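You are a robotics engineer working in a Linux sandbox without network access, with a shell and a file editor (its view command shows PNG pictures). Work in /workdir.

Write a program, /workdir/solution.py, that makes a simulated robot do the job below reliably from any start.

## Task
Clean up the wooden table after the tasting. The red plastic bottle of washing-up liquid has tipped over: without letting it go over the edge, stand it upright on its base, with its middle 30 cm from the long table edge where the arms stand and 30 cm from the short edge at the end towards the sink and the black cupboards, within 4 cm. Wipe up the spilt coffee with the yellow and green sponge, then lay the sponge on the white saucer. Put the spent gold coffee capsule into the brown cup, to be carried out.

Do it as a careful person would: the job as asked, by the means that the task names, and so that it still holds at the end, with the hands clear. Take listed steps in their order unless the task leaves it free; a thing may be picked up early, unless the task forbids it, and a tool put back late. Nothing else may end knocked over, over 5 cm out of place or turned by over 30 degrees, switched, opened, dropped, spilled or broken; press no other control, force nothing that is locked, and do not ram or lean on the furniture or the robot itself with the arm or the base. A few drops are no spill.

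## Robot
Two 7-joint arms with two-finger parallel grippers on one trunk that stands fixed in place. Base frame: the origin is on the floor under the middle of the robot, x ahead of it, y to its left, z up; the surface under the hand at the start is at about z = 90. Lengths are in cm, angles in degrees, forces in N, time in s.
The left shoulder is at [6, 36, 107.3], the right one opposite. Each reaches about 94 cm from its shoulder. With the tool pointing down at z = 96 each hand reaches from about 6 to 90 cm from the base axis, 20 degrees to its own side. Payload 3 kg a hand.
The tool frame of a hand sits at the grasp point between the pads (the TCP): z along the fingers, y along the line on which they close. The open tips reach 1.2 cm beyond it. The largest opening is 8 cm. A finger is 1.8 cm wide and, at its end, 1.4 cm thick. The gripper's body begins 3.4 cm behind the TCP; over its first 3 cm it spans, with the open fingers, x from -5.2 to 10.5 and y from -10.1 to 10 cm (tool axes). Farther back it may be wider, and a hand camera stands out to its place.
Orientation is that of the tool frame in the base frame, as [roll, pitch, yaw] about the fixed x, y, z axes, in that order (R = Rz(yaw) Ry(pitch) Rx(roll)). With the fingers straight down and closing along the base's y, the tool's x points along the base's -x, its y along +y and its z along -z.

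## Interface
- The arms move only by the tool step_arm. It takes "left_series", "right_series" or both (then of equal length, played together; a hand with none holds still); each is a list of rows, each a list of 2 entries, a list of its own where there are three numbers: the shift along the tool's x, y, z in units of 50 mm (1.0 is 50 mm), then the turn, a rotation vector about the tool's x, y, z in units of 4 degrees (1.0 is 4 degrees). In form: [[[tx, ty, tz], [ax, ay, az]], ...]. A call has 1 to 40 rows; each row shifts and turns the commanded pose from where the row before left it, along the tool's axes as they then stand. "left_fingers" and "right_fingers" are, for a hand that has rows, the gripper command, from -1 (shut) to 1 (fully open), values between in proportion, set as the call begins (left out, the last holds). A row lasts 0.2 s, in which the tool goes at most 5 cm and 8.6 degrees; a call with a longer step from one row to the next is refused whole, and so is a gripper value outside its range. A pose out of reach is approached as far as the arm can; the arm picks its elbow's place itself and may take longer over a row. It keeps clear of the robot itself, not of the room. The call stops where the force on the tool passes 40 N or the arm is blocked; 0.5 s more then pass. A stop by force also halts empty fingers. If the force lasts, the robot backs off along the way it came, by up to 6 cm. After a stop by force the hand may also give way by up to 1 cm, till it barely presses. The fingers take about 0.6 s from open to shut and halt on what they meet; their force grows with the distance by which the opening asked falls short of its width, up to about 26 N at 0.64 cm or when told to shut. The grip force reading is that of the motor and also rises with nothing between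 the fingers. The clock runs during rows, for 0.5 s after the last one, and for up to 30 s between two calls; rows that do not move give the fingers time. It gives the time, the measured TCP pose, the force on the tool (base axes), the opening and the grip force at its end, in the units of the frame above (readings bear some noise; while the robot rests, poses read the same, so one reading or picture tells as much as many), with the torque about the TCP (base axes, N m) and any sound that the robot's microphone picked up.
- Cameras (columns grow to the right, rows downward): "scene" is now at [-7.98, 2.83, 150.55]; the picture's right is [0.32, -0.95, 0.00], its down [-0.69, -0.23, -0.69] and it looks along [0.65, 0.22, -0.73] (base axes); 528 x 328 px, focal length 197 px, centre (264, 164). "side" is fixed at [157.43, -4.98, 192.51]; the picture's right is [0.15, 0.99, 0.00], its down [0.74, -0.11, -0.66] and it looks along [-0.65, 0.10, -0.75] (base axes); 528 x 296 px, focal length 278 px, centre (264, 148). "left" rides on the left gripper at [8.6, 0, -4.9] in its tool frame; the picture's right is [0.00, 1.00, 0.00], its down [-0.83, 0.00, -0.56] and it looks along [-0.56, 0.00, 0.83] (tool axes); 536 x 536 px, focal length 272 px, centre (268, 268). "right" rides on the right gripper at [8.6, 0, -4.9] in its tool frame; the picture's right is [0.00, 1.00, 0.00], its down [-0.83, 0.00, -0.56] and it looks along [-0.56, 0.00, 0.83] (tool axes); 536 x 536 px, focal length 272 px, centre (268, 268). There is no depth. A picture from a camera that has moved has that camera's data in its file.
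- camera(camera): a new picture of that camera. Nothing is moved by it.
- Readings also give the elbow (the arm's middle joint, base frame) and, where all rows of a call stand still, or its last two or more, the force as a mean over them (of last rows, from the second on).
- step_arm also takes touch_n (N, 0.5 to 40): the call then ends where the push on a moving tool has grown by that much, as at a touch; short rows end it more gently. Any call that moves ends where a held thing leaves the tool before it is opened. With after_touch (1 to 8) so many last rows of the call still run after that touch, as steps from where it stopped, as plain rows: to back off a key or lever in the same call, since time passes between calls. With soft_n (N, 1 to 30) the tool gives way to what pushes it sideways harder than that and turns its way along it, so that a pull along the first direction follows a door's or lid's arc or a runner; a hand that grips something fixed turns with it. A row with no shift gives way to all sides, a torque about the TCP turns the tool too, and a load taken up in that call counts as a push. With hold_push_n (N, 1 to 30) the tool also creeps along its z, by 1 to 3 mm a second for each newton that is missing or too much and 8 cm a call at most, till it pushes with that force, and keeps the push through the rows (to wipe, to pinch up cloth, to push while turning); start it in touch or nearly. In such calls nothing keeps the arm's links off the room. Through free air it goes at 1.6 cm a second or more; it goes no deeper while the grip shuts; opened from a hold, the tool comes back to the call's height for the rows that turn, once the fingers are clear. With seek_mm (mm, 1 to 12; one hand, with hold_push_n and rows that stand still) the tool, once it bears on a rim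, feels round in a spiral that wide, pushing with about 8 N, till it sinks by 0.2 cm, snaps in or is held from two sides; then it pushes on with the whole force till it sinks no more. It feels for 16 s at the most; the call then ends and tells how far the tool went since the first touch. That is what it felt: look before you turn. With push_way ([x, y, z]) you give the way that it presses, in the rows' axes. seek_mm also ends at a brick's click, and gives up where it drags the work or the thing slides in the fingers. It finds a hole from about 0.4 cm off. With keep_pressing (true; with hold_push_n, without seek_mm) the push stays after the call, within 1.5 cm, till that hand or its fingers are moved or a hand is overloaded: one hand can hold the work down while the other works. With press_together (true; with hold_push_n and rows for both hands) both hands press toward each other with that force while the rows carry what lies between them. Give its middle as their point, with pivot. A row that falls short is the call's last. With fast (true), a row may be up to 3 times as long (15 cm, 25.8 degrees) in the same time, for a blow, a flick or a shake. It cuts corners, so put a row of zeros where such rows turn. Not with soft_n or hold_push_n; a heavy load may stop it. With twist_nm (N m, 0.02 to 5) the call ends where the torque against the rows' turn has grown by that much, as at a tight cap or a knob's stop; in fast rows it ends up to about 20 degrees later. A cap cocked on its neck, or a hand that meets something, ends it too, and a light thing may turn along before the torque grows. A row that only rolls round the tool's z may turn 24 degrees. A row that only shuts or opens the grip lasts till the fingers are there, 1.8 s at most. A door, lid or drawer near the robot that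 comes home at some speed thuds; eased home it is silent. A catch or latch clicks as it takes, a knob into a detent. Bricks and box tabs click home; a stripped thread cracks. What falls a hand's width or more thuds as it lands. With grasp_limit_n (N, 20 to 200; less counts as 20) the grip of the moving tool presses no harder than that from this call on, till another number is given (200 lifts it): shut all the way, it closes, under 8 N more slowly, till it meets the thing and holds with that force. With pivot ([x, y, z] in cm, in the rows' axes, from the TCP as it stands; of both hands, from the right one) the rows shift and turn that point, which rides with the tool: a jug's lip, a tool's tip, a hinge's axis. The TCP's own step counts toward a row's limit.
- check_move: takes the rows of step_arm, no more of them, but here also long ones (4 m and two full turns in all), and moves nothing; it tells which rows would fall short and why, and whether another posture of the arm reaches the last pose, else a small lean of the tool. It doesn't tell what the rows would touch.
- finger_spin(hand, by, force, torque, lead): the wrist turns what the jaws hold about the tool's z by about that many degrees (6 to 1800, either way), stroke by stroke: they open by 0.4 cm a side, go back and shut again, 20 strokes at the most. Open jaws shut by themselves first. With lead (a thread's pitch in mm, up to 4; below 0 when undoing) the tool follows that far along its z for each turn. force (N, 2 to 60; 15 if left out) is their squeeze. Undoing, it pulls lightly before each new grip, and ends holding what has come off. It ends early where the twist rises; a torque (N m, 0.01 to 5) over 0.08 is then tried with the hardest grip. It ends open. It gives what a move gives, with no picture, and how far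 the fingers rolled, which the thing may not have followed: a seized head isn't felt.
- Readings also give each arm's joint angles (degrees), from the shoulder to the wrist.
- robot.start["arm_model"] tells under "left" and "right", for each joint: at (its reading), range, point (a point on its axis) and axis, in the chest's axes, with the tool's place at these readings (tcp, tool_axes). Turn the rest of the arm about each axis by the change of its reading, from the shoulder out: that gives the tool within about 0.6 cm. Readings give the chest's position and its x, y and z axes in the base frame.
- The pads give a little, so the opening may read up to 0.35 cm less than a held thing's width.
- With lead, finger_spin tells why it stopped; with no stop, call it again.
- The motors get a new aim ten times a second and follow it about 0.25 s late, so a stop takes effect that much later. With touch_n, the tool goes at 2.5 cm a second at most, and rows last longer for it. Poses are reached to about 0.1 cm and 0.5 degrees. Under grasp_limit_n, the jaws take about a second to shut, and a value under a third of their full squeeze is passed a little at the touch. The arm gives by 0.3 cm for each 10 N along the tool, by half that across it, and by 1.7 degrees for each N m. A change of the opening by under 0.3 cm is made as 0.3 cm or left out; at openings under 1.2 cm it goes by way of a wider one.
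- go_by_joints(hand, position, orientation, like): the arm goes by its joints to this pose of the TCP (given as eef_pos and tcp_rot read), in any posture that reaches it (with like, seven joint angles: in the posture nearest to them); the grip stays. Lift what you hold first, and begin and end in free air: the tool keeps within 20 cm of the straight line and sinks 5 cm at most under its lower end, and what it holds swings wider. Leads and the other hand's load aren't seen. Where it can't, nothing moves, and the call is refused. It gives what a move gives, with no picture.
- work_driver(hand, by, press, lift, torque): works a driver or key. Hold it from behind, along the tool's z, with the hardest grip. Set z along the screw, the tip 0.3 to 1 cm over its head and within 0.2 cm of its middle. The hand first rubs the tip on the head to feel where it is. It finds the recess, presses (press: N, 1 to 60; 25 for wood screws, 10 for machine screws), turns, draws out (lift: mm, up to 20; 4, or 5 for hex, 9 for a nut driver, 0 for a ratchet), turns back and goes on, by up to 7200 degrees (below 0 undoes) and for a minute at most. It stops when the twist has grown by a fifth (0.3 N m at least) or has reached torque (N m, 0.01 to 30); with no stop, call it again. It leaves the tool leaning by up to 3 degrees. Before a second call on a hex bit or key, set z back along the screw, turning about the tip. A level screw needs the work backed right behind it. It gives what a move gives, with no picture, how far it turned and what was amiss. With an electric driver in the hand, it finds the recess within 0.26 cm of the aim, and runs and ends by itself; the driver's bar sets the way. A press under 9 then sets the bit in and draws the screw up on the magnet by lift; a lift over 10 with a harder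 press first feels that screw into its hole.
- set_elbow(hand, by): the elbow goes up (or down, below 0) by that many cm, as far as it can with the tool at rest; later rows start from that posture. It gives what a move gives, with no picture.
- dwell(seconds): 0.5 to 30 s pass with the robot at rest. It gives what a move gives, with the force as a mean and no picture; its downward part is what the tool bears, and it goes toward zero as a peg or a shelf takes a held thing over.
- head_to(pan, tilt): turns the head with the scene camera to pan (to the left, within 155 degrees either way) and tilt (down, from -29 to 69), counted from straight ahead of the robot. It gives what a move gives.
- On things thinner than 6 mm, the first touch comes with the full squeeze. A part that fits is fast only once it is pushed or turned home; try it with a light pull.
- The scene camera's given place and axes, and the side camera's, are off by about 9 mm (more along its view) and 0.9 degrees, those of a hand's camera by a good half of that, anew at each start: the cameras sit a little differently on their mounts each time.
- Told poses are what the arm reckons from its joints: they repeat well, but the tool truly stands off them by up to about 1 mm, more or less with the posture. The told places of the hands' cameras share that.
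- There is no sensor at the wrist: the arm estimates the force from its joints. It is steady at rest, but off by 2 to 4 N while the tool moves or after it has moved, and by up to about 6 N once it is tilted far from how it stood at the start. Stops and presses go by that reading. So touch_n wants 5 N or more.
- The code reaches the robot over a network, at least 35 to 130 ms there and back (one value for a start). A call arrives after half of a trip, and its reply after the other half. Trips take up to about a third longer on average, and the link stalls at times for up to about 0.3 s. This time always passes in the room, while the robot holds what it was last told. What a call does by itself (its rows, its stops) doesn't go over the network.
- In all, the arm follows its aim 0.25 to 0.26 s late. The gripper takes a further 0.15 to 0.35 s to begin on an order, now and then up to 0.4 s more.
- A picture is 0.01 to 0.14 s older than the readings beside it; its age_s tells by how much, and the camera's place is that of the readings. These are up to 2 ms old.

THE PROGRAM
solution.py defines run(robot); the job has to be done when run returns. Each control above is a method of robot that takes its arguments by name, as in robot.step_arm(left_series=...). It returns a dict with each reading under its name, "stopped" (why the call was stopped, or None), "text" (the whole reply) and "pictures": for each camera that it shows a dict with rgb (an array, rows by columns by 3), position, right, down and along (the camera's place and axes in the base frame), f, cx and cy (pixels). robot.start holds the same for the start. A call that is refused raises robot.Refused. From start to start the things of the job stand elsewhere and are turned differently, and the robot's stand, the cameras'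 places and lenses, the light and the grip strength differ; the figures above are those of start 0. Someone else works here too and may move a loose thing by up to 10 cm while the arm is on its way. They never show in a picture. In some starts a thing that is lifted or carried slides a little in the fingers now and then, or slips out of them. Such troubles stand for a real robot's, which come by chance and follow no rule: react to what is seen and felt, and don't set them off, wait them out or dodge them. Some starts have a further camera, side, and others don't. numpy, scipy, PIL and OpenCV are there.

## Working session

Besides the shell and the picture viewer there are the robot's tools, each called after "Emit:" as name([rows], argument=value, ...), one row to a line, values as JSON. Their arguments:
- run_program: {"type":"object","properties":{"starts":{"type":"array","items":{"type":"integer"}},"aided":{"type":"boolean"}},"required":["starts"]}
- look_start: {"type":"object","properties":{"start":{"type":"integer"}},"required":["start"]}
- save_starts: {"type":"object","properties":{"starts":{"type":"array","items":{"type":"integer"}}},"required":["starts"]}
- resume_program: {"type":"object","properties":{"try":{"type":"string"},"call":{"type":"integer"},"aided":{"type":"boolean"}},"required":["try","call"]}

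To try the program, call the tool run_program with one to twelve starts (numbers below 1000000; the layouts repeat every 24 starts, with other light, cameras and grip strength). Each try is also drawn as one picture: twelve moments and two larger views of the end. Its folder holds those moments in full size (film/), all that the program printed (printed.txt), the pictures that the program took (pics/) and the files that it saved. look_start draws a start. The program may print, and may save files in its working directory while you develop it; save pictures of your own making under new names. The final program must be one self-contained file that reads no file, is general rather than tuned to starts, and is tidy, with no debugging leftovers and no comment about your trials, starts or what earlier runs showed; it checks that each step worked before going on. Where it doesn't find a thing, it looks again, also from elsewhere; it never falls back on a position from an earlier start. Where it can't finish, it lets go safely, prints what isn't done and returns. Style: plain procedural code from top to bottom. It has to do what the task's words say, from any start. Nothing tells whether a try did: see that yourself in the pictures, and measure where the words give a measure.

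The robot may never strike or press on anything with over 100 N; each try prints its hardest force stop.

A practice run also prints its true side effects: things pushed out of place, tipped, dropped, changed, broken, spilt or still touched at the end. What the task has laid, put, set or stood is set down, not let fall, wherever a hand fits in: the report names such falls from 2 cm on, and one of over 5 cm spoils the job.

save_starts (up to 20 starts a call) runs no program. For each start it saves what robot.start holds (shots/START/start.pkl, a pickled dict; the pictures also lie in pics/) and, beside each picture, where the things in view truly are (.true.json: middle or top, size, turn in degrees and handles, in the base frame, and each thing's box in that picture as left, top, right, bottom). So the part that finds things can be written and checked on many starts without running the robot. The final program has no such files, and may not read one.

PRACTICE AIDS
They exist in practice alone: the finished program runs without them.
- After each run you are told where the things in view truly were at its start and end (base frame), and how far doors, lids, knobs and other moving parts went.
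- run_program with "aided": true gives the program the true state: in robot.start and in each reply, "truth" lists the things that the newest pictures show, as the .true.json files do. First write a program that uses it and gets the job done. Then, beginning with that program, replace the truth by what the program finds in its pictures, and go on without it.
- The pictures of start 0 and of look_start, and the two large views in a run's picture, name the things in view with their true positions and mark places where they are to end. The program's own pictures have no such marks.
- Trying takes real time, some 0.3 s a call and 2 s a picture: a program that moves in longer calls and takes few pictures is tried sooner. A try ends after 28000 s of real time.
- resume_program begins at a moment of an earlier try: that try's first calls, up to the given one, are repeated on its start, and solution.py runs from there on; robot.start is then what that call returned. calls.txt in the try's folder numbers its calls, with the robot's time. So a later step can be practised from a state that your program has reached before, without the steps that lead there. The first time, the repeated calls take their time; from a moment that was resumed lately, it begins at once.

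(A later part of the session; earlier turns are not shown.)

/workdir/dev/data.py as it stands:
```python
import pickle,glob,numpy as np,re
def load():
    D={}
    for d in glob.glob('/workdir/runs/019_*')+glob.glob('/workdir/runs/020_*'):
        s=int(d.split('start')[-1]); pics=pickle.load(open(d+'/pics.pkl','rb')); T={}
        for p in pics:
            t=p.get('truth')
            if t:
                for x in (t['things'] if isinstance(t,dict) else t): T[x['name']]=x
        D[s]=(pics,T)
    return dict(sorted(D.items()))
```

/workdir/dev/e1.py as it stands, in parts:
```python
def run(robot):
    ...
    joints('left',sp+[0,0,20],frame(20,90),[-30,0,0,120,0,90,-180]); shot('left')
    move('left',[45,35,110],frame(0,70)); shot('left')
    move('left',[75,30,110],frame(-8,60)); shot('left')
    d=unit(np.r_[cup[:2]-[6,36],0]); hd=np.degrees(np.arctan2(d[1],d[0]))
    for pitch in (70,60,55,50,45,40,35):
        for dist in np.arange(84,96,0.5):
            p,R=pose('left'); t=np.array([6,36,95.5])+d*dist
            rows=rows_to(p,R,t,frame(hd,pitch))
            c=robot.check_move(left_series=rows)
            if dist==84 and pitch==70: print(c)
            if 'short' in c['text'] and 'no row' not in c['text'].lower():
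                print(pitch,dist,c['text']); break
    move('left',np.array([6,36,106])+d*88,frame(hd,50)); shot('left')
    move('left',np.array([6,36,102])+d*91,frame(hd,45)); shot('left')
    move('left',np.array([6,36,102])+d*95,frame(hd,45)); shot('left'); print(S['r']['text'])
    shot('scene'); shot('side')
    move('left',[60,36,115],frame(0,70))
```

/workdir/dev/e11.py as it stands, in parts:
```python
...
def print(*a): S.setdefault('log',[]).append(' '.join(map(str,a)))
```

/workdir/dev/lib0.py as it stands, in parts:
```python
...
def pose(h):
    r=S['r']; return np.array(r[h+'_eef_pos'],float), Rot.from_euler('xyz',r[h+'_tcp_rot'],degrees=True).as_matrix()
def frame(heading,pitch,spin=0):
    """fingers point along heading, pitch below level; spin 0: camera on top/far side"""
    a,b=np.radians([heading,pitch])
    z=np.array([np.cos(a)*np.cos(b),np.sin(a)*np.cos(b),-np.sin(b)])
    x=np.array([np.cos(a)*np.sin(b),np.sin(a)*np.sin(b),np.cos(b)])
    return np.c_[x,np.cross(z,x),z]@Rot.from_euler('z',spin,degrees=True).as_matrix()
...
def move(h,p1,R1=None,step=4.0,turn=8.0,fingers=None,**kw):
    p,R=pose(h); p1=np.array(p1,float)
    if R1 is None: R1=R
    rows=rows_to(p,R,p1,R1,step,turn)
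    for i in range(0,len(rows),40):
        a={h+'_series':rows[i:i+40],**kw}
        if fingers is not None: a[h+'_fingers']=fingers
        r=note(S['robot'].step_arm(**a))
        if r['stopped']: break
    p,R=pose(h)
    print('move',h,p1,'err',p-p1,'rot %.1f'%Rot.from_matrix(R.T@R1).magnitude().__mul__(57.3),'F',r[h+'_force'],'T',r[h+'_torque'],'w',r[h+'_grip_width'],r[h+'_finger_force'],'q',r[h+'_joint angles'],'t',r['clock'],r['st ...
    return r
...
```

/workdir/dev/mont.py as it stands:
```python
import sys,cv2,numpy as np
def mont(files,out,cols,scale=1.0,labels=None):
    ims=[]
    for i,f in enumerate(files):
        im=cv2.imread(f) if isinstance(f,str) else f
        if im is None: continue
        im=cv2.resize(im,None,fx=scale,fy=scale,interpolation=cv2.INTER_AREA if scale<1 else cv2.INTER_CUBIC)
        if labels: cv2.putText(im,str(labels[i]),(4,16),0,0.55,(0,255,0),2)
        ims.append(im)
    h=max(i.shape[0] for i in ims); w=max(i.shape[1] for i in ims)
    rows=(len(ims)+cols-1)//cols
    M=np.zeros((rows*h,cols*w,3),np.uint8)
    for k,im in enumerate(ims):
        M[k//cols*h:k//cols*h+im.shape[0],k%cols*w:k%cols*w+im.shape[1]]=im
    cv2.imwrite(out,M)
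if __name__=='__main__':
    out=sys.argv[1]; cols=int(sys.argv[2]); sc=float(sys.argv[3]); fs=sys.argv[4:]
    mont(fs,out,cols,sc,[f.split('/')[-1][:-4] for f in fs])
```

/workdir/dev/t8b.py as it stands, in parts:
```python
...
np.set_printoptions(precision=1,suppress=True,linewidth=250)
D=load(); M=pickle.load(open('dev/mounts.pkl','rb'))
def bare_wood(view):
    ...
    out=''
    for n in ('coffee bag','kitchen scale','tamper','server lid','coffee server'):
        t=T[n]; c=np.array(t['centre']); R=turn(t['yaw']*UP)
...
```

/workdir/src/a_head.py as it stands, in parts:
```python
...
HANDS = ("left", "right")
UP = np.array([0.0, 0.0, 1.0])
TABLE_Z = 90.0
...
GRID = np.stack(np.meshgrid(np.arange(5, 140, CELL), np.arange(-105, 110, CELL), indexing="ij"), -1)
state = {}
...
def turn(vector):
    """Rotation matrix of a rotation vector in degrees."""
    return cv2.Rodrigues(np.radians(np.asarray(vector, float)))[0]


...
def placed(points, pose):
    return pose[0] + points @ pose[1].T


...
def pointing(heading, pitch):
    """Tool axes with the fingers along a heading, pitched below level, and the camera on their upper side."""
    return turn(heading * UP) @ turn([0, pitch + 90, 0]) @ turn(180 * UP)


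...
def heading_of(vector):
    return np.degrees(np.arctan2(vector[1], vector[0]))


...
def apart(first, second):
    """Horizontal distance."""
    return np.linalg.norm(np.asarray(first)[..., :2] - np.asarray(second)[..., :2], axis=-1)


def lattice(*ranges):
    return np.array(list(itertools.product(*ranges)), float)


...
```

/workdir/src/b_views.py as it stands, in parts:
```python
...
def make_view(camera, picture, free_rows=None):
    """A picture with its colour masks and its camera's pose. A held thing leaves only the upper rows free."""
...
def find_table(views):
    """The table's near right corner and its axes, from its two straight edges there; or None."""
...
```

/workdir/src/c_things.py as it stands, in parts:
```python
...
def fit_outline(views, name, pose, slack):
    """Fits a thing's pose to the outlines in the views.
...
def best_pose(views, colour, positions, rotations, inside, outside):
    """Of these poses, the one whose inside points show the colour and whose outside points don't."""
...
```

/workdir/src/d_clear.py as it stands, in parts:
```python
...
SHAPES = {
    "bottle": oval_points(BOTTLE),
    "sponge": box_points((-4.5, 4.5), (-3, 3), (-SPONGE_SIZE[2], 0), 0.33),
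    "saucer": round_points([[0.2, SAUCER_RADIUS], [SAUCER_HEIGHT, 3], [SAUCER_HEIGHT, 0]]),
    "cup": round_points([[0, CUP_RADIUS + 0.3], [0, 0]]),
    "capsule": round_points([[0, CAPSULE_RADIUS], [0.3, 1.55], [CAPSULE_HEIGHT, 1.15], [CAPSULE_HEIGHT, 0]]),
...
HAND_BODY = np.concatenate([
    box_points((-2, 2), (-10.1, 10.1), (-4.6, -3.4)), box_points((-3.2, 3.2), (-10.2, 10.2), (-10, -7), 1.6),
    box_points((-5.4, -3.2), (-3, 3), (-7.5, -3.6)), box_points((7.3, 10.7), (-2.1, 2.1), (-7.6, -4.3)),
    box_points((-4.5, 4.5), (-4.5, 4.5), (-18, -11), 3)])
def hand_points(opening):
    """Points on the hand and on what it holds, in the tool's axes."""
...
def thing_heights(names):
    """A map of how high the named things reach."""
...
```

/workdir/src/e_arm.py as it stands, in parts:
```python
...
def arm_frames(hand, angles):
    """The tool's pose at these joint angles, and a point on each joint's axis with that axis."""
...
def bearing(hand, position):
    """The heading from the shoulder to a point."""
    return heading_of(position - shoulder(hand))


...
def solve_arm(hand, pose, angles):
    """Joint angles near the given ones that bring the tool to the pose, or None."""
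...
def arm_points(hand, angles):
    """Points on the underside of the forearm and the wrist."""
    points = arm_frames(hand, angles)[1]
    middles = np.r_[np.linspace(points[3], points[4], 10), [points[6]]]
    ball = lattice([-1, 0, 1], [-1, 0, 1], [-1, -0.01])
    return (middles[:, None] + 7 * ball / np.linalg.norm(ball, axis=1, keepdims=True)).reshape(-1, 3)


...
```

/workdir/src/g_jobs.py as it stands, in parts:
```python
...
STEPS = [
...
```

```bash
    if pose_of(hand)[0][2] < HIGH - 3:
        angles = reading(hand, "joint angles")
        above = posture_above(hand, angles)
        shape = hand_points(reading(hand, "grip_width"))
        path = above is not None and route(hand, angles, above, shape, clearance_field())
        follow(hand, path or [(at_height(pose_of(hand)[0], HIGH), pose_of(hand)[1])], 3.5)
    if reading(hand, "grip_width") < OPEN - 0.2:
        set_fingers(hand, OPEN)
    travel_to(hand, at_height(shoulder(hand) + [22, 26 if hand == "left" else -26, 0], HIGH), 80)
    state["working"] = None


def approach(options, opening, name):
    """Brings an empty hand to the start of the best option for a thing. Returns the hand and the leg, or None."""
    shape, field = hand_points(opening), clearance_field(name)
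    for hand, leg, angles in itertools.islice(feasible(options, shape, field), 12):
        above = posture_above(hand, angles)
        path = above is not None and route(hand, above, angles, hand_points(OPEN), field)
        if path and travel(hand, above) and in_reach(hand, path + leg):
            move(hand, path + leg[:1], 3.5)
            return hand, leg
    return None


def carry(options, *ignored):
    """Carries the load to the start of the best option and returns its leg."""
    hand = state["working"]
    shape = hand_points(reading(hand, "grip_width") + 1)
    field, whole_field = clearance_field(*ignored), clearance_field()
    for _, leg, angles in itertools.islice(feasible(options, shape, field), 30):
        path = route(hand, reading(hand, "joint angles"), angles, shape, whole_field)
        if path and in_reach(hand, path + leg):
            move(hand, path + leg[:1])
            return leg
    raise Trouble(f"there is no clear way for the {state['load']['name']}")


E
cat > src/g_jobs.py <<'E'
# ---------------------------------------------------------------- looking round

def survey_views(variant):
    """Pictures of the table from three places for each hand. Each variant uses other places."""
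    middle = table_point(*TABLE_SIZE / 2)[1] if state["table"] else 0.0
    aside, ahead = [(23, 0), (13, 5), (33, -3)][variant % 3]
    views = []
    for hand, side in zip(HANDS, (1, -1)):
        x, y, _ = shoulder(hand)
        across = np.clip(middle + side * aside - y, -50, 50)
        farthest = np.sqrt((74 + min(ahead, 0)) ** 2 - across ** 2)
        for forward, pitch in ((30 + ahead, 72), (48 + ahead, 56), (farthest, 56)):
            if travel_to(hand, np.array([x + forward, y + across, 134]), pitch):
                views.append(look(hand))
        park()
    return views


def take_stock(views):
    """Finds the things, the coffee and the clutter in the survey's pictures."""
    cup = find_cup(views)
    saucer = find_saucer(views, cup)
    if not state["spill"].any():
        puddle = find_spill(views)
        state["spill"] = state["spill"] if puddle is None else puddle
    state["coffee"] = coffee_left(views)
    elsewhere = ~ndimage.binary_dilation(state["coffee"], disc(1))
    if cup is not None:
        elsewhere &= apart(GRID, cup[0]) > CUP_RADIUS + 1
    state["capsule in cup"] = cup is not None and gold_in_cup(views, cup)
    state["things"] = {"cup": cup, "saucer": saucer, "sponge": find_sponge(views, saucer), "bottle": find_bottle(views),
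                       "capsule": None if state["capsule in cup"] else find_capsule(views, elsewhere)}
    state["clutter"] = map_clutter(views)
    state["views"] = views


def coffee_left(views):
    """The cells in and around the spill that still show coffee."""
    cells = ndimage.binary_dilation(state["spill"], disc(2)) & (colour_map(views, "coffee", TABLE_Z) > 0.4)
    return cells if cells.sum() * CELL ** 2 > 0.6 else np.zeros_like(cells)


def known(name):
    if state["things"][name] is None:
        raise Trouble(f"the {name} is not to be seen")
    return state["things"][name]


def look_closer(hand, name, leg):
    """Looks at a thing from close by, and returns the leg corrected by what that shows."""
    before, views = known(name), [look(hand)]
    if name == "capsule":
        now = find_capsule(views, apart(GRID, before[0]) < 4)
    else:
        now = fit_outline(views, name, before, np.r_[1, 1, 0, 5 * (abs(before[1][2]) > 0.9)])[1]
    if now is None or apart(now[0], before[0]) > 1.5:
        raise Trouble(f"the {name} is no longer where it was")
    state["things"][name] = now
    return [compose(now, compose(inverse(before), pose)) for pose in leg]


# ---------------------------------------------------------------- taking and setting down

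def grasp_leg(pose):
    """The way to a grasp along the fingers, from where the hand's camera sees the thing well."""
    return [shifted(pose, -9 * pose[1][:, 2]), pose]


def reach_around(name, options, opening):
    """Brings the fingers around a thing, up to the leg's second pose. Returns the hand and the leg, or None."""
    chosen = approach(options, opening, name)
    if chosen is None:
        return None
    hand, leg = chosen[0], look_closer(chosen[0], name, chosen[1])
    if opening < OPEN:
        set_fingers(hand, opening)
    state["way out"] = leg[:1]
    move(hand, leg[:2], 0.5, touch_n=7)
    return hand, leg


def lift(hand, name, opening, squeeze, shift=3.5 * UP):
    """Closes the fingers on a thing and lifts it a little."""
    set_fingers(hand, opening, squeeze)
    pose = pose_of(hand)
    state["load"] = {"name": name, "grip": compose(inverse(pose), known(name)), "from": pose}
    check_load(hand)
    state["way out"] = []
    move(hand, [shifted(pose, UP), shifted(pose, shift)], 0.8)


def holding_at(pose):
    """The tool's pose that has the load at this pose."""
    return compose(pose, inverse(state["load"]["grip"]))


def lower_to_touch(hand, leg):
    """Follows a leg and goes on downwards till the load bears on something."""
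    state["way out"] = leg[:1]
    stopped = follow(hand, leg + [shifted(leg[-1], -1.5 * UP)], 0.4, touch_n=6)
    check_load(hand)
    if not stopped or pose_of(hand)[0][2] > leg[-1][0][2] + 2:
        raise Trouble(f"the {state['load']['name']} did not come to rest where it should")


def release(hand, way_out):
    """Opens the fingers just enough and leaves the thing where it is."""
    name, pose = state["load"]["name"], compose(pose_of(hand), state["load"]["grip"])
    set_fingers(hand, min(OPEN, reading(hand, "grip_width") + {"bottle": 3, "sponge": 2.8, "capsule": 1}[name]))
    state["things"][name], state["load"], state["way out"] = pose, None, []
    follow(hand, [shifted(pose_of(hand), way_out)], 1.0)


def put_back(hand):
    """Sets the load down where it was taken from or, failing that, where it is."""
    origin = state["load"]["from"]
    try:
        carry([(0, hand, [shifted(origin, 3.5 * UP), origin])], *SHAPES)
    except Trouble as trouble:
        print(trouble)
    if state["load"]:
        pose = pose_of(hand)
        follow(hand, [shifted(pose, (TABLE_Z - pose[0][2]) * UP)], 0.4, touch_n=6)
        release(hand, -9 * pose[1][:, 2])


def clear_away():
    """Leaves the working hand empty and parked, whatever has happened before."""
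    hand = state["working"]
    if state["load"] and state["way out"]:
        follow(hand, state["way out"], 1.0)
        state["way out"] = []
    if state["load"]:
        put_back(hand)
    if state["way out"]:
        if is_gripping(hand):
            set_fingers(hand, min(OPEN, reading(hand, "grip_width") + 1.5))
        follow(hand, state["way out"], 1.0)
        state["way out"] = []
    park()


# ---------------------------------------------------------------- the bottle

def bottle_goal():
    return table_point(*BOTTLE_GOAL)


def bottle_stands():
    bottle = state["things"]["bottle"]
    return bottle is not None and is_upright(bottle) and apart(bottle[0], bottle_goal()) < 2.5


def bottle_grasp(along, quarter=2, back=0.0):
    """The tool across the bottle at this distance from its base, with the camera towards the cap."""
    axes = turn([90 * quarter, 0, 0])
    return compose(known("bottle"), (np.array([along, 0, 0]) - back * axes[:, 2], axes))


def saucer_leans_on_bottle():
    saucer, bottle = state["things"]["saucer"], known("bottle")
    if saucer is None or is_upright(bottle) or saucer[1][2, 2] > 0.99:
        return False
    spine = placed(np.array([[x, 0, 2] for x in np.arange(0, 19, 0.5)]), bottle)
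    dish = placed(lattice(range(-4, 5), range(-4, 5), [0]), saucer)
    return apart(spine, saucer[0]).min() < SAUCER_RADIUS + 2 and share(state["views"], "red", dish)[0].mean() < 0.15


def draw_bottle_out(hand):
    """Slides the bottle sideways from under the saucer, so that the saucer settles where it lies."""
    position, axes = known("bottle")
    away = level(heading_of(axes[:, 1])) * np.sign((position - known("saucer")[0]) @ axes[:, 1])
    for along, opening, back in ((BOTTLE_WAIST, OPEN, 0.1), (BOTTLE_TIP, 3.2, 0.4)):
        options = [(0, hand, grasp_leg(bottle_grasp(along, back=back)))]
        if [score for score, _, _ in rank(options, hand_points(opening), clearance_field("bottle")) if score < 4] \
                and reach_around("bottle", options, opening):
            set_fingers(hand, 0)
            if not is_gripping(hand):
                raise Trouble("the fingers missed the bottle")
            state["way out"] = []
            follow(hand, [shifted(pose_of(hand), 10 * away + 0.4 * axes[:, 0])], 0.4, touch_n=20)
            set_fingers(hand, opening)
            follow(hand, [shifted(pose_of(hand), 9 * UP)], 1.0)
            return
    raise Trouble("there is no room to take hold of the bottle under the saucer")


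def measure_bottle_in_hand(hand):
    """Finds how the bottle sits in the fingers now: it may have slid, or swung about the pads."""
    tool, views = pose_of(hand), [look(hand)]
    guesses = [(compose(tool, compose((np.zeros(3), turn([0, swing, 0])), state["load"]["grip"])), [2, 2, 2, 0, 15, 1])
               for swing in (0, -15, 15, 35)]
    bottle = best_fit(views, "bottle", guesses)
    if bottle is None:
        raise Trouble("the bottle is not to be seen in the hand")
    state["load"]["grip"] = compose(inverse(tool), bottle)


def standing_options(hand):
    """Ways to stand the held bottle on its place, best with the wrist turned across the arm."""
    goal, options = bottle_goal(), []
    for heading in range(0, 360, 10):
        tool = holding_at((goal, upright(heading)))
        off = (heading_of(tool[1][:, 2]) - bearing(hand, goal) - 60 + 180) % 360 - 180
        if abs(off) < 35 and tool[1][2, 2] < 0.25:
            options.append((abs(off) / 20, hand, [shifted(tool, 3 * UP), tool]))
    return options


def stand_bottle():
    hand = min(HANDS, key=lambda hand: apart(shoulder(hand), bottle_goal()))
    if saucer_leans_on_bottle():
        return draw_bottle_out(hand)
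    # The fingers only just span the bottle: they come in at its waist, centre it, and slide up to its balance.
    options = [(cost, hand, grasp_leg(bottle_grasp(BOTTLE_WAIST, quarter, back)) + [bottle_grasp(along, quarter, back)])
               for quarter in (range(4) if is_upright(known("bottle")) else [2])
               for cost, along, back in ((0, BOTTLE_BALANCE, 0), (1, BOTTLE_BALANCE, 0.5), (2, BOTTLE_BALANCE - 1, 0))]
    reached = reach_around("bottle", options, OPEN)
    if not reached:
        raise Trouble("there is no room to take hold of the bottle")
    set_fingers(hand, 0)
    set_fingers(hand, OPEN)
    state["way out"] = grasp_leg(reached[1][2])[:1]
    move(hand, reached[1][2:], 0.5, touch_n=10)
    lift(hand, "bottle", 0, 200, 3.5 * UP + 1.5 * at_height(known("bottle")[1][:, 0], 0))
    for _ in range(4):
        measure_bottle_in_hand(hand)
        base, axes = compose(pose_of(hand), state["load"]["grip"])
        if apart(base, bottle_goal()) < 1 and axes[2, 0] > np.cos(np.radians(2.5)):
            break
        carry(standing_options(hand))
    else:
        raise Trouble("the bottle does not hang upright in the hand")
    lower_to_touch(hand, [pose_of(hand), shifted(pose_of(hand), (TABLE_Z - base[2]) * UP)])
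    release(hand, -9 * pose_of(hand)[1][:, 2])


# ---------------------------------------------------------------- the coffee and the sponge

def coffee_is_wiped():
    return state["spill"].any() and not state["coffee"].any()


def sponge_is_on_saucer():
    sponge, saucer = state["things"]["sponge"], state["things"]["saucer"]
    return sponge is not None and saucer is not None and apart(sponge[0], saucer[0]) < 2.5


def sponge_grasps(hands):
    """Across the sponge's width, with the fingers straight down or leaning along its length."""
    options = []
    for hand, flip, lean in itertools.product(hands, (0, 180), (0, -12, 12, -24, 24)):
        tool = compose(known("sponge"), (-UP, pointing(flip, 90 + lean)))
        stretch = max(apart(shoulder(hand), place) for place in (tool[0], known("saucer")[0]))
        options.append((abs(lean) / 12 + stretch / 20, hand, grasp_leg(tool)))
    return options


def turn_cost(hand, tool):
    return np.linalg.norm(turn_between(pose_of(hand)[1], tool[1])) / 150


def wiping_options(hand):
    """Overlapping lanes across the coffee, with the sponge's long side leading."""
    options = []
    for heading, overshoot in itertools.product(range(0, 360, 15), (2.5, 1.0, -0.5)):
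        axes = turn(heading * UP)
        cells = at_height(GRID[state["coffee"]], TABLE_Z + SPONGE_SIZE[2]) @ axes
        (near, right, z), (far, left, _) = cells.min(0), cells.max(0)
        half = max((far - near) / 2 - 1.5, 0.5)
        lanes = (near + far) / 2 + np.linspace(-half, half, 2 + int(half / 1.5))
        ends = [right - overshoot, left + overshoot]
        leg = [holding_at((axes @ [lane, end, z], axes))
               for count, lane in enumerate(lanes) for end in ends[::(-1) ** count]]
        options.append((turn_cost(hand, leg[0]) - 0.4 * overshoot, hand, [shifted(leg[0], 3 * UP)] + leg))
    return options


def inspecting_options(hand):
    """Poses from which the hand's camera sees the whole spill past the sponge."""
    middle = at_height(GRID[state["spill"]].mean(0), TABLE_Z + 9)
    poses = [(middle - 13 * level(heading), pointing(heading, 58)) for heading in range(0, 360, 15)]
    return [(turn_cost(hand, pose), hand, [pose]) for pose in poses]


def wipe(hand):
    leg = carry(wiping_options(hand))
    lower_to_touch(hand, leg[:2])
    state["way out"] = []
    depth = (pose_of(hand)[0][2] - leg[1][0][2]) * UP
    stopped = follow(hand, [shifted(pose, depth) for pose in leg[2:]], 1.2, hold_push_n=6,
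                     push_way=(-UP @ leg[1][1]).tolist())
    move(hand, [shifted(pose_of(hand), 3.5 * UP)], 1.0)
    if stopped:
        raise Trouble(f"the wiping was stopped ({stopped})")
    carry(inspecting_options(hand))
    state["coffee"] = coffee_left([look(hand)])


def laying_options(hand):
    """Ways to lay the held sponge in the middle of the saucer, after a look at it from beside."""
    options = []
    for heading in range(0, 360, 15):
        tool = holding_at((at_height(known("saucer")[0], TABLE_Z + SPONGE_SIZE[2] + 1), turn(heading * UP)))
        above = shifted(tool, 4.5 * UP)
        options.append((turn_cost(hand, tool), hand, [shifted(above, -4 * at_height(tool[1][:, 0], 0)), above, tool]))
    return options


def wipe_and_lay_sponge():
    if not state["spill"].any():
        raise Trouble("the spilt coffee is not to be seen")
    reached = reach_around("sponge", sponge_grasps(HANDS), 7.8)
    if not reached:
        raise Trouble("there is no room to take hold of the sponge")
    hand = reached[0]
    lift(hand, "sponge", 4.2, 200)
    for _ in range(4):
        if state["coffee"].any():
            wipe(hand)
    leg = look_closer(hand, "saucer", carry(laying_options(hand), "saucer"))
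    move(hand, leg[1:2])
    lower_to_touch(hand, leg[1:])
    release(hand, 6 * UP)


# ---------------------------------------------------------------- the capsule

def capsule_grasps(hands, foot):
    options = []
    for hand, pitch, off in itertools.product(hands, (80, 70, 62, 55, 48), range(-180, 180, 6)):
        tool = at_height(foot, TABLE_Z + 2), pointing(bearing(hand, foot) + off, pitch)
        options.append((abs(pitch - 66) / 30 + abs(off) / 90, hand, grasp_leg(tool)))
    return options


def cup_hands():
    """The hands that reach into the cup."""
    rim = known("cup")[0]
    return [hand for hand in HANDS
            if spare_reach(hand, (rim - 2.2 * level(bearing(hand, rim)), pointing(bearing(hand, rim), 40))) > 0.4]


def capsule_is_at_hand():
    """False where the capsule lies beyond the hand that would have to bring it to the cup."""
    if state["things"]["capsule"] is None or state["things"]["cup"] is None or not cup_hands():
        return True
    options = capsule_grasps(cup_hands(), known("capsule")[0])
    return any(feasible(options, hand_points(5.6), clearance_field("capsule")))


def take_capsule(hands):
    reached = reach_around("capsule", capsule_grasps(hands, known("capsule")[0]), 5.6)
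    if not reached:
        raise Trouble("there is no room to take hold of the capsule")
    lift(reached[0], "capsule", 0, 20)
    return reached[0]


def pass_capsule_over():
    """Sets the capsule down on a free spot that both hands reach."""
    hand = take_capsule(HANDS)
    spots = at_height(GRID[::6, ::6].reshape(-1, 2), TABLE_Z)
    stretch = np.max([apart(spots, shoulder(either)) for either in HANDS], 0)
    room = clearance(clearance_field(), spots[:, None])
    free = on_table(spots, 15) & (room > 5) & (stretch < 82) & (apart(spots, bottle_goal()) > 22)
    if state["spill"].any():
        free &= apart(spots, GRID[state["spill"]].mean(0)) > 22
    options = []
    for spot, cost in zip(spots[free], (apart(spots, known("cup")[0]) / 20 - room / 3)[free]):
        for heading in range(0, 360, 30):
            tool = holding_at((spot, turn(heading * UP)))
            options.append((cost + turn_cost(hand, tool), hand, [shifted(tool, 3 * UP), tool]))
    lower_to_touch(hand, carry(options))
    release(hand, -6 * pose_of(hand)[1][:, 2])


def dropping_options(hand):
    """Ways to bring the held capsule into the cup, the better the deeper it gets."""
    rim = known("cup")[0]
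    shape = hand_points(reading(hand, "grip_width") + 1)
    middle = placed(CAPSULE_HEIGHT / 2 * UP, state["load"]["grip"])
    options = []
    for pitch, off in itertools.product((88, 78, 68, 60, 53, 47, 42, 37), range(-60, 61, 6)):
        heading = bearing(hand, rim) + off
        axes = pointing(heading, pitch)
        for ahead, aside in itertools.product((1.5, 0.7, 0, -0.7, -1.4, -2), (0, -1.2, 1.2)):
            position = at_height(rim + ahead * level(heading) + aside * level(heading + 90) - axes @ middle, 0)
            points = placed(shape, (position, axes))
            position[2] = TABLE_Z + np.max(np.interp(apart(points, rim), *CUP_SECTION.T) - points[:, 2])
            lowest = (position + axes @ middle)[2]
            if lowest < rim[2] + 0.5:
                above = position + (rim[2] + 3 - lowest) * UP, axes
                options.append((0.7 * (lowest - TABLE_Z) + 0.3 * np.hypot(ahead, aside) + abs(off) / 60, hand,
                                [shifted(above, -5 * level(heading)), above, (position, axes)]))
    return options


def put_capsule_in_cup():
    if not cup_hands():
        raise Trouble("the cup is out of reach")
    hand = take_capsule(cup_hands())
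    leg = look_closer(hand, "cup", carry(dropping_options(hand), "cup"))
    move(hand, leg[1:2], 1.5)
    leg = look_closer(hand, "cup", leg)
    state["way out"] = leg[1:2]
    follow(hand, leg[1:], 0.4, touch_n=6)
    check_load(hand)
    if pose_of(hand)[0][2] > leg[2][0][2] + 1.5:
        raise Trouble("the capsule did not get into the cup")
    release(hand, leg[1][0] - leg[2][0])
    follow(hand, leg[:1])


# ---------------------------------------------------------------- the whole job

# Each step: what is wrong while it is open, how to tell that it is done, and how to do it.
STEPS = [
    ("the capsule is beyond the hand that reaches the cup", capsule_is_at_hand, pass_capsule_over),
    ("the bottle does not stand on its place", bottle_stands, stand_bottle),
    ("the coffee is not wiped up or the sponge is not on the saucer",
     lambda: coffee_is_wiped() and sponge_is_on_saucer(), wipe_and_lay_sponge),
    ("the capsule is not in the cup", lambda: state["capsule in cup"], put_capsule_in_cup),
]
TRIES = 6


def begin(robot):
    """Finds the table and how the hands' cameras sit. Returns the first survey's pictures, or None."""
    start = robot.start
    state.update(
        robot=robot, readings=dict(start), mounts={hand: np.zeros(6) for hand in HANDS},
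        arms={hand: {key: np.array(value, float) for key, value in start["arm_model"][hand].items()} for hand in HANDS},
        chest=(np.array(start["chest position"], float), np.array(start["chest axes"], float).T),
        spill=np.zeros(GRID.shape[:2], bool), load=None, working="right")
    state["way out"] = []
    first = [make_view(camera, start["pictures"][camera]) for camera in HANDS]
    state["table"] = find_table(first + [make_view("scene", start["pictures"]["scene"])])
    for variant in range(3):
        views = survey_views(variant)
        state["table"] = find_table(views) if views else None
        if state["table"]:
            calibrate_mounts(first + views)
            state["table"] = find_table(views) or state["table"]
            return views
    return None


def run(robot):
    views = begin(robot)
    if views is None:
        print("Not done: the table is not to be seen.")
        return
    take_stock(views)
    tries = [0] * len(STEPS)
    variant = 0
    while True:
        step = next((step for step, (_, done, _) in enumerate(STEPS) if tries[step] < TRIES and not done()), None)
        if step is None:
            break
        tries[step] += 1
        try:
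            STEPS[step][2]()
            variant = 0
        except (Trouble, robot.Refused) as trouble:
            print(f"Looking again: {trouble}.")
            variant += 1
        clear_away()
        take_stock(survey_views(variant) or state["views"])
    undone = [wrong for wrong, done, _ in STEPS if not done()]
    print("Not done: " + "; ".join(undone) + "." if undone else "All done.")
E
cat > dev/build.sh <<'E'
#!/bin/bash
# usage: build.sh [debug]
cd /workdir; cat src/[a-g]_*.py > solution.py
if [ -n "$1" ]; then cat dev/debug.py >> solution.py; fi
python3 -m py_compile solution.py && wc -l solution.py
E
chmod +x dev/build.sh; dev/build.sh
```

```text
1324 solution.py
```

```bash
cd /workdir && python3 - <<'E'
s=open('src/g_jobs.py').read()
s=s.replace('''        spill=np.zeros(GRID.shape[:2], bool), load=None, working="right")
    state["way out"] = []
''','''        things=dict.fromkeys(SHAPES), clutter=np.full(GRID.shape[:2], TABLE_Z), spill=np.zeros(GRID.shape[:2], bool),
        load=None, working="right", way_out=[])
''').replace('state["way out"]','state["way_out"]').replace('state["capsule in cup"]','state["capsule_in_cup"]')
open('src/g_jobs.py','w').write(s)
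E
cat > dev/fake.py <<'E'
import sys,time,glob; sys.path.insert(0,'dev')
from data import *
exec(''.join(open(f).read() for f in sorted(glob.glob('src/[a-g]_*.py'))))
np.set_printoptions(precision=1,suppress=True,linewidth=250)
D=load(); M=pickle.load(open('dev/mounts.pkl','rb')); ST=pickle.load(open('shots/0/start.pkl','rb'))
class Refused(Exception): pass
class Fake:
    Refused=Refused
    def __init__(s): s.q={h:np.array(ST[h+'_joint angles']) for h in HANDS}; s.w={h:8. for h in HANDS}; s.f={h:0 for h in HANDS}; s.log=[]
    def rep(s,stopped=None):
        r={'stopped':stopped,'text':'ok'}
        for h in HANDS:
            p,R=arm_frames(h,s.q[h])[0]
            r.update({h+'_eef_pos':p,h+'_tcp_rot':Rotation.from_matrix(R).as_euler('xyz',degrees=True),h+'_joint angles':s.q[h],h+'_grip_width':s.w[h],h+'_finger_force':s.f[h]})
        return r
    def go_by_joints(s,hand,position,orientation,like): s.q[hand]=np.array(like); return s.rep()
    def check_move(s,**k): return {'text':'ok'}
    def step_arm(s,touch_n=None,**k):
        h='left' if 'left_series' in k else 'right'
        if h+'_fingers' in k:
            w=(k[h+'_fingers']+1)*4; held={'bottle':7.6,'sponge':4.2,'capsule':2.6}[s.target]
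            s.w[h]=max(w,held) if w<held+0.01 and w<4.3 and (w==0 or s.target=='sponge') else w; s.f[h]=20*(w==0 or abs(w-4.2)<0.01)
        p,R=arm_frames(h,s.q[h])[0]
        for t,a in k[h+'_series']:
            p=p+R@np.array(t)*5; R=R@turn(np.array(a)*4)
            q=solve_arm(h,(p,R),s.q[h])
            if q is None: s.log.append('SHORT'); break
            s.q[h]=q
            pts=placed(hand_points(s.w[h]),(p,R))
            if state['load']:
                n=len(HAND_BODY); low=pts[-400:,2].min(); s.top=max(s.top,low)
                if touch_n and low<90.05: return s.rep('touch')
            for n,f in s.obst.items():
                d=f(np.r_[pts,arm_points(h,q)]).min()
                if d<s.near.get(n,(9,))[0]: s.near[n]=(d,)
        return s.rep()
def cyl(c,r,top): return lambda P:np.maximum(apart(P,c)-r(P[:,2]-90),P[:,2]-top)
def obst(T):
    o={}; c=lambda n:np.array(T[n]['centre'])
    o['tamper']=cyl(c('tamper'),lambda z:np.where(z<2,2.8,1.7),98.2)
    o['jug']=cyl(c('server lid'),lambda z:np.interp(z,[0,8,11],[6.2,5.5,4]),102.8)
    R=turn(T['coffee bag']['yaw']*UP)
    def bag(P):
        L=(P-c('coffee bag'))@R; return np.max([abs(L[:,0])-5.35,abs(L[:,1])-np.interp(P[:,2]-90,[0,8,18.4],[3.75,3.5,0.5]),P[:,2]-108.4],0)
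    o['bag']=bag
    o['scale']=lambda P:np.max([abs(P[:,0]-c('kitchen scale')[0])-11,abs(P[:,1]-c('kitchen scale')[1])-8.5,P[:,2]-92],0)
    o['table']=lambda P:P[:,2]-90+2
    return o
look_closer=lambda hand,name,leg:leg
def measure_bottle_in_hand(hand): pass
look=lambda hand:None
_cl=coffee_left
_carry=carry; _approach=approach
def desc(h,leg):
    p,R=leg[-1]; return '%s p%.0f o%.0f z%.1f'%(h[0],np.degrees(np.arctan2(-R[2,2],R[2,0])),(heading_of(R[:,0]+R[:,2])-bearing(h,p)+180)%360-180,p[2])
def carry(o,*i):
    leg=_carry(o,*i); rb.log.append('['+desc(state['working'],leg)+']'); return leg
def approach(o,op,n):
    rb.target=n; r=_approach(o,op,n); rb.log.append(n+':'+(desc(*r) if r else 'NONE')); return r
for s in sorted(D,key=lambda s:s%24):
    if len(sys.argv)>1 and str(s%24) not in sys.argv[1:]: continue
    pics,T=D[s]; rb=Fake(); rb.start=ST; rb.target='bottle'; rb.obst={}
    state.clear(); state.update(robot=rb,mounts=M[s],arms={hand: {key: np.array(value, float) for key, value in ST["arm_model"][hand].items()} for hand in HANDS},chest=(np.array(ST['chest position']),np.eye(3)),spill=np.zeros(GRID.shape[:2],bool),load=None,working=None,way_out=[])
    state['readings']=rb.rep()
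    V=[make_view(p['cam'],p) for p in pics]; state['table']=find_table(V[3:7]); coffee_left=_cl
    t0=time.time(); take_stock(V[3:7]+V[1:3]); coffee_left=lambda v:np.zeros(GRID.shape[:2],bool)
    if state['things']['sponge'] is None: state['things']['sponge']=fit_outline([V[9]],'sponge',best_pose([V[9]],'green',np.array([T['sponge']['centre']])+[0,0,1.6],[turn(h*UP) for h in range(0,180,15)],lattice([-3.8, 0, 3.8], [-2.3, 0, 2.3], [0]), lattice([-3, 0, 3], [-4, 4], [0])),[2,2,0,0,0,20])[1]
    rb.obst=obst(T); print('L',s%24,'stock %.1fs'%(time.time()-t0))
    for i,(w,done,do) in enumerate(STEPS):
        rb.near={}; rb.top=90; rb.log=[]; t0=time.time()
        if done(): continue
        try: do()
        except Trouble as e: rb.log.append('TROUBLE '+str(e))
        clear_away()
        print('   ',' '.join(rb.log),'| top %.1f'%(rb.top-90),{k:round(float(v[0]),1) for k,v in rb.near.items() if v[0]<1.8},'%.0fs'%(time.time()-t0))
E
python3 - <<'E'
import sys; sys.path.insert(0,'/workdir/dev')
from lib0 import frame
exec(open('/workdir/src/a_head.py').read())
print(abs(pointing(33,57)-frame(33,57)).max())
E
time python3 dev/fake.py 0 1 2
```

```text
2.220446049250313e-16
L 0 stock 1.0s
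    bottle:NONE TROUBLE there is no room to take hold of the bottle | top 0.0 {} 0s
    sponge:l p90 o178 z92.2 [l p90 o-90 z92.2] [l p58 o-107 z99.0] [l p90 o-105 z93.2] | top 5.5 {} 2s
    capsule:l p70 o168 z92.0 [l p37 o-18 z95.7] | top 7.2 {} 1s
L 1 stock 0.8s
    bottle:r p90 o-49 z92.6 [r p-0 o57 z100.1] TROUBLE the bottle did not come to rest where it should [r p90 o-49 z92.6] | top 8.1 {'tamper': 0.7, 'table': 0.5} 2s
    sponge:l p90 o41 z92.2 [l p90 o106 z92.2] [l p58 o174 z99.0] [l p90 o153 z93.2] | top 6.6 {} 2s
    capsule:l p70 o24 z92.0 [l p53 o-0 z95.2] | top 7.3 {} 1s
L 2 stock 0.9s
    bottle:r p90 o-42 z92.5 [r p-0 o65 z100.1] TROUBLE the bottle did not come to rest where it should [r p90 o-42 z92.5] | top 8.1 {'tamper': 0.6, 'table': 0.5} 1s
    sponge:l p90 o24 z92.2 [l p90 o109 z92.2] [l p58 o176 z99.0] [l p90 o166 z93.2] | top 5.5 {} 2s
    capsule:l p48 o0 z92.0 [l p53 o0 z95.2] | top 7.9 {'jug': 0.1} 1s
real	0m17.490s
user	0m16.772s
sys	0m1.001s
```

```bash
cd /workdir && sed -i "s/low=pts\[-400:,2\].min()/low=placed(placed(SHAPES[state['load']['name']][::7],state['load']['grip']),(p,R))[:,2].min()-(1.0 if state['load']['name']=='sponge' and apart(p,known('saucer')[0])<3 else 0)/" dev/fake.py && cat > dev/t11.py <<'E'
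import sys,time,glob; sys.path.insert(0,'dev')
from data import *
from mont import mont
exec(''.join(open(f).read() for f in sorted(glob.glob('src/[a-g]_*.py'))))
D=load(); M=pickle.load(open('dev/mounts.pkl','rb'))
ims=[];lab=[]
for s in sorted(D,key=lambda s:s%24):
    pics,T=D[s]
    state.clear(); state.update(mounts=M[s],spill=np.zeros(GRID.shape[:2],bool),load=None); V=[make_view(p['cam'],p) for p in pics]; state['table']=find_table(V[3:7]); take_stock(V[3:7]+V[1:3])
    H=state['clutter']
    im=cv2.applyColorMap(((H-90)*10).astype(np.uint8),cv2.COLORMAP_TURBO); im[H==90]=0; im[(thing_heights(SHAPES)>90)&(H==90)]=90; im[state['coffee']]=(0,60,120)
    im=cv2.resize(im,None,fx=3,fy=3,interpolation=cv2.INTER_NEAREST)
    px=lambda p:(int((p[1]+105)*6+1),int((p[0]-5)*6+1))
    for n in ('coffee bag','kitchen scale','tamper','server lid','coffee server'):
        t=T[n]; c=np.array(t['centre']); R=turn(t['yaw']*UP)
        P=[c+R@(np.array([a,b,0])*t['size'])/2 for a,b in((1,1),(1,-1),(-1,-1),(-1,1))]
        cv2.polylines(im,[np.array([px(p) for p in P])],True,(255,255,255),1)
    y0=int((T['tasting table']['top'][1]+105-62)*6)
    ims.append(np.ascontiguousarray(im[60:660,y0:y0+750][::-1,::-1])); lab.append(s%24)
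mont(ims,'dev/m.png',5,0.52,lab)
E
python3 dev/t11.py
```

```text
(no output)
```

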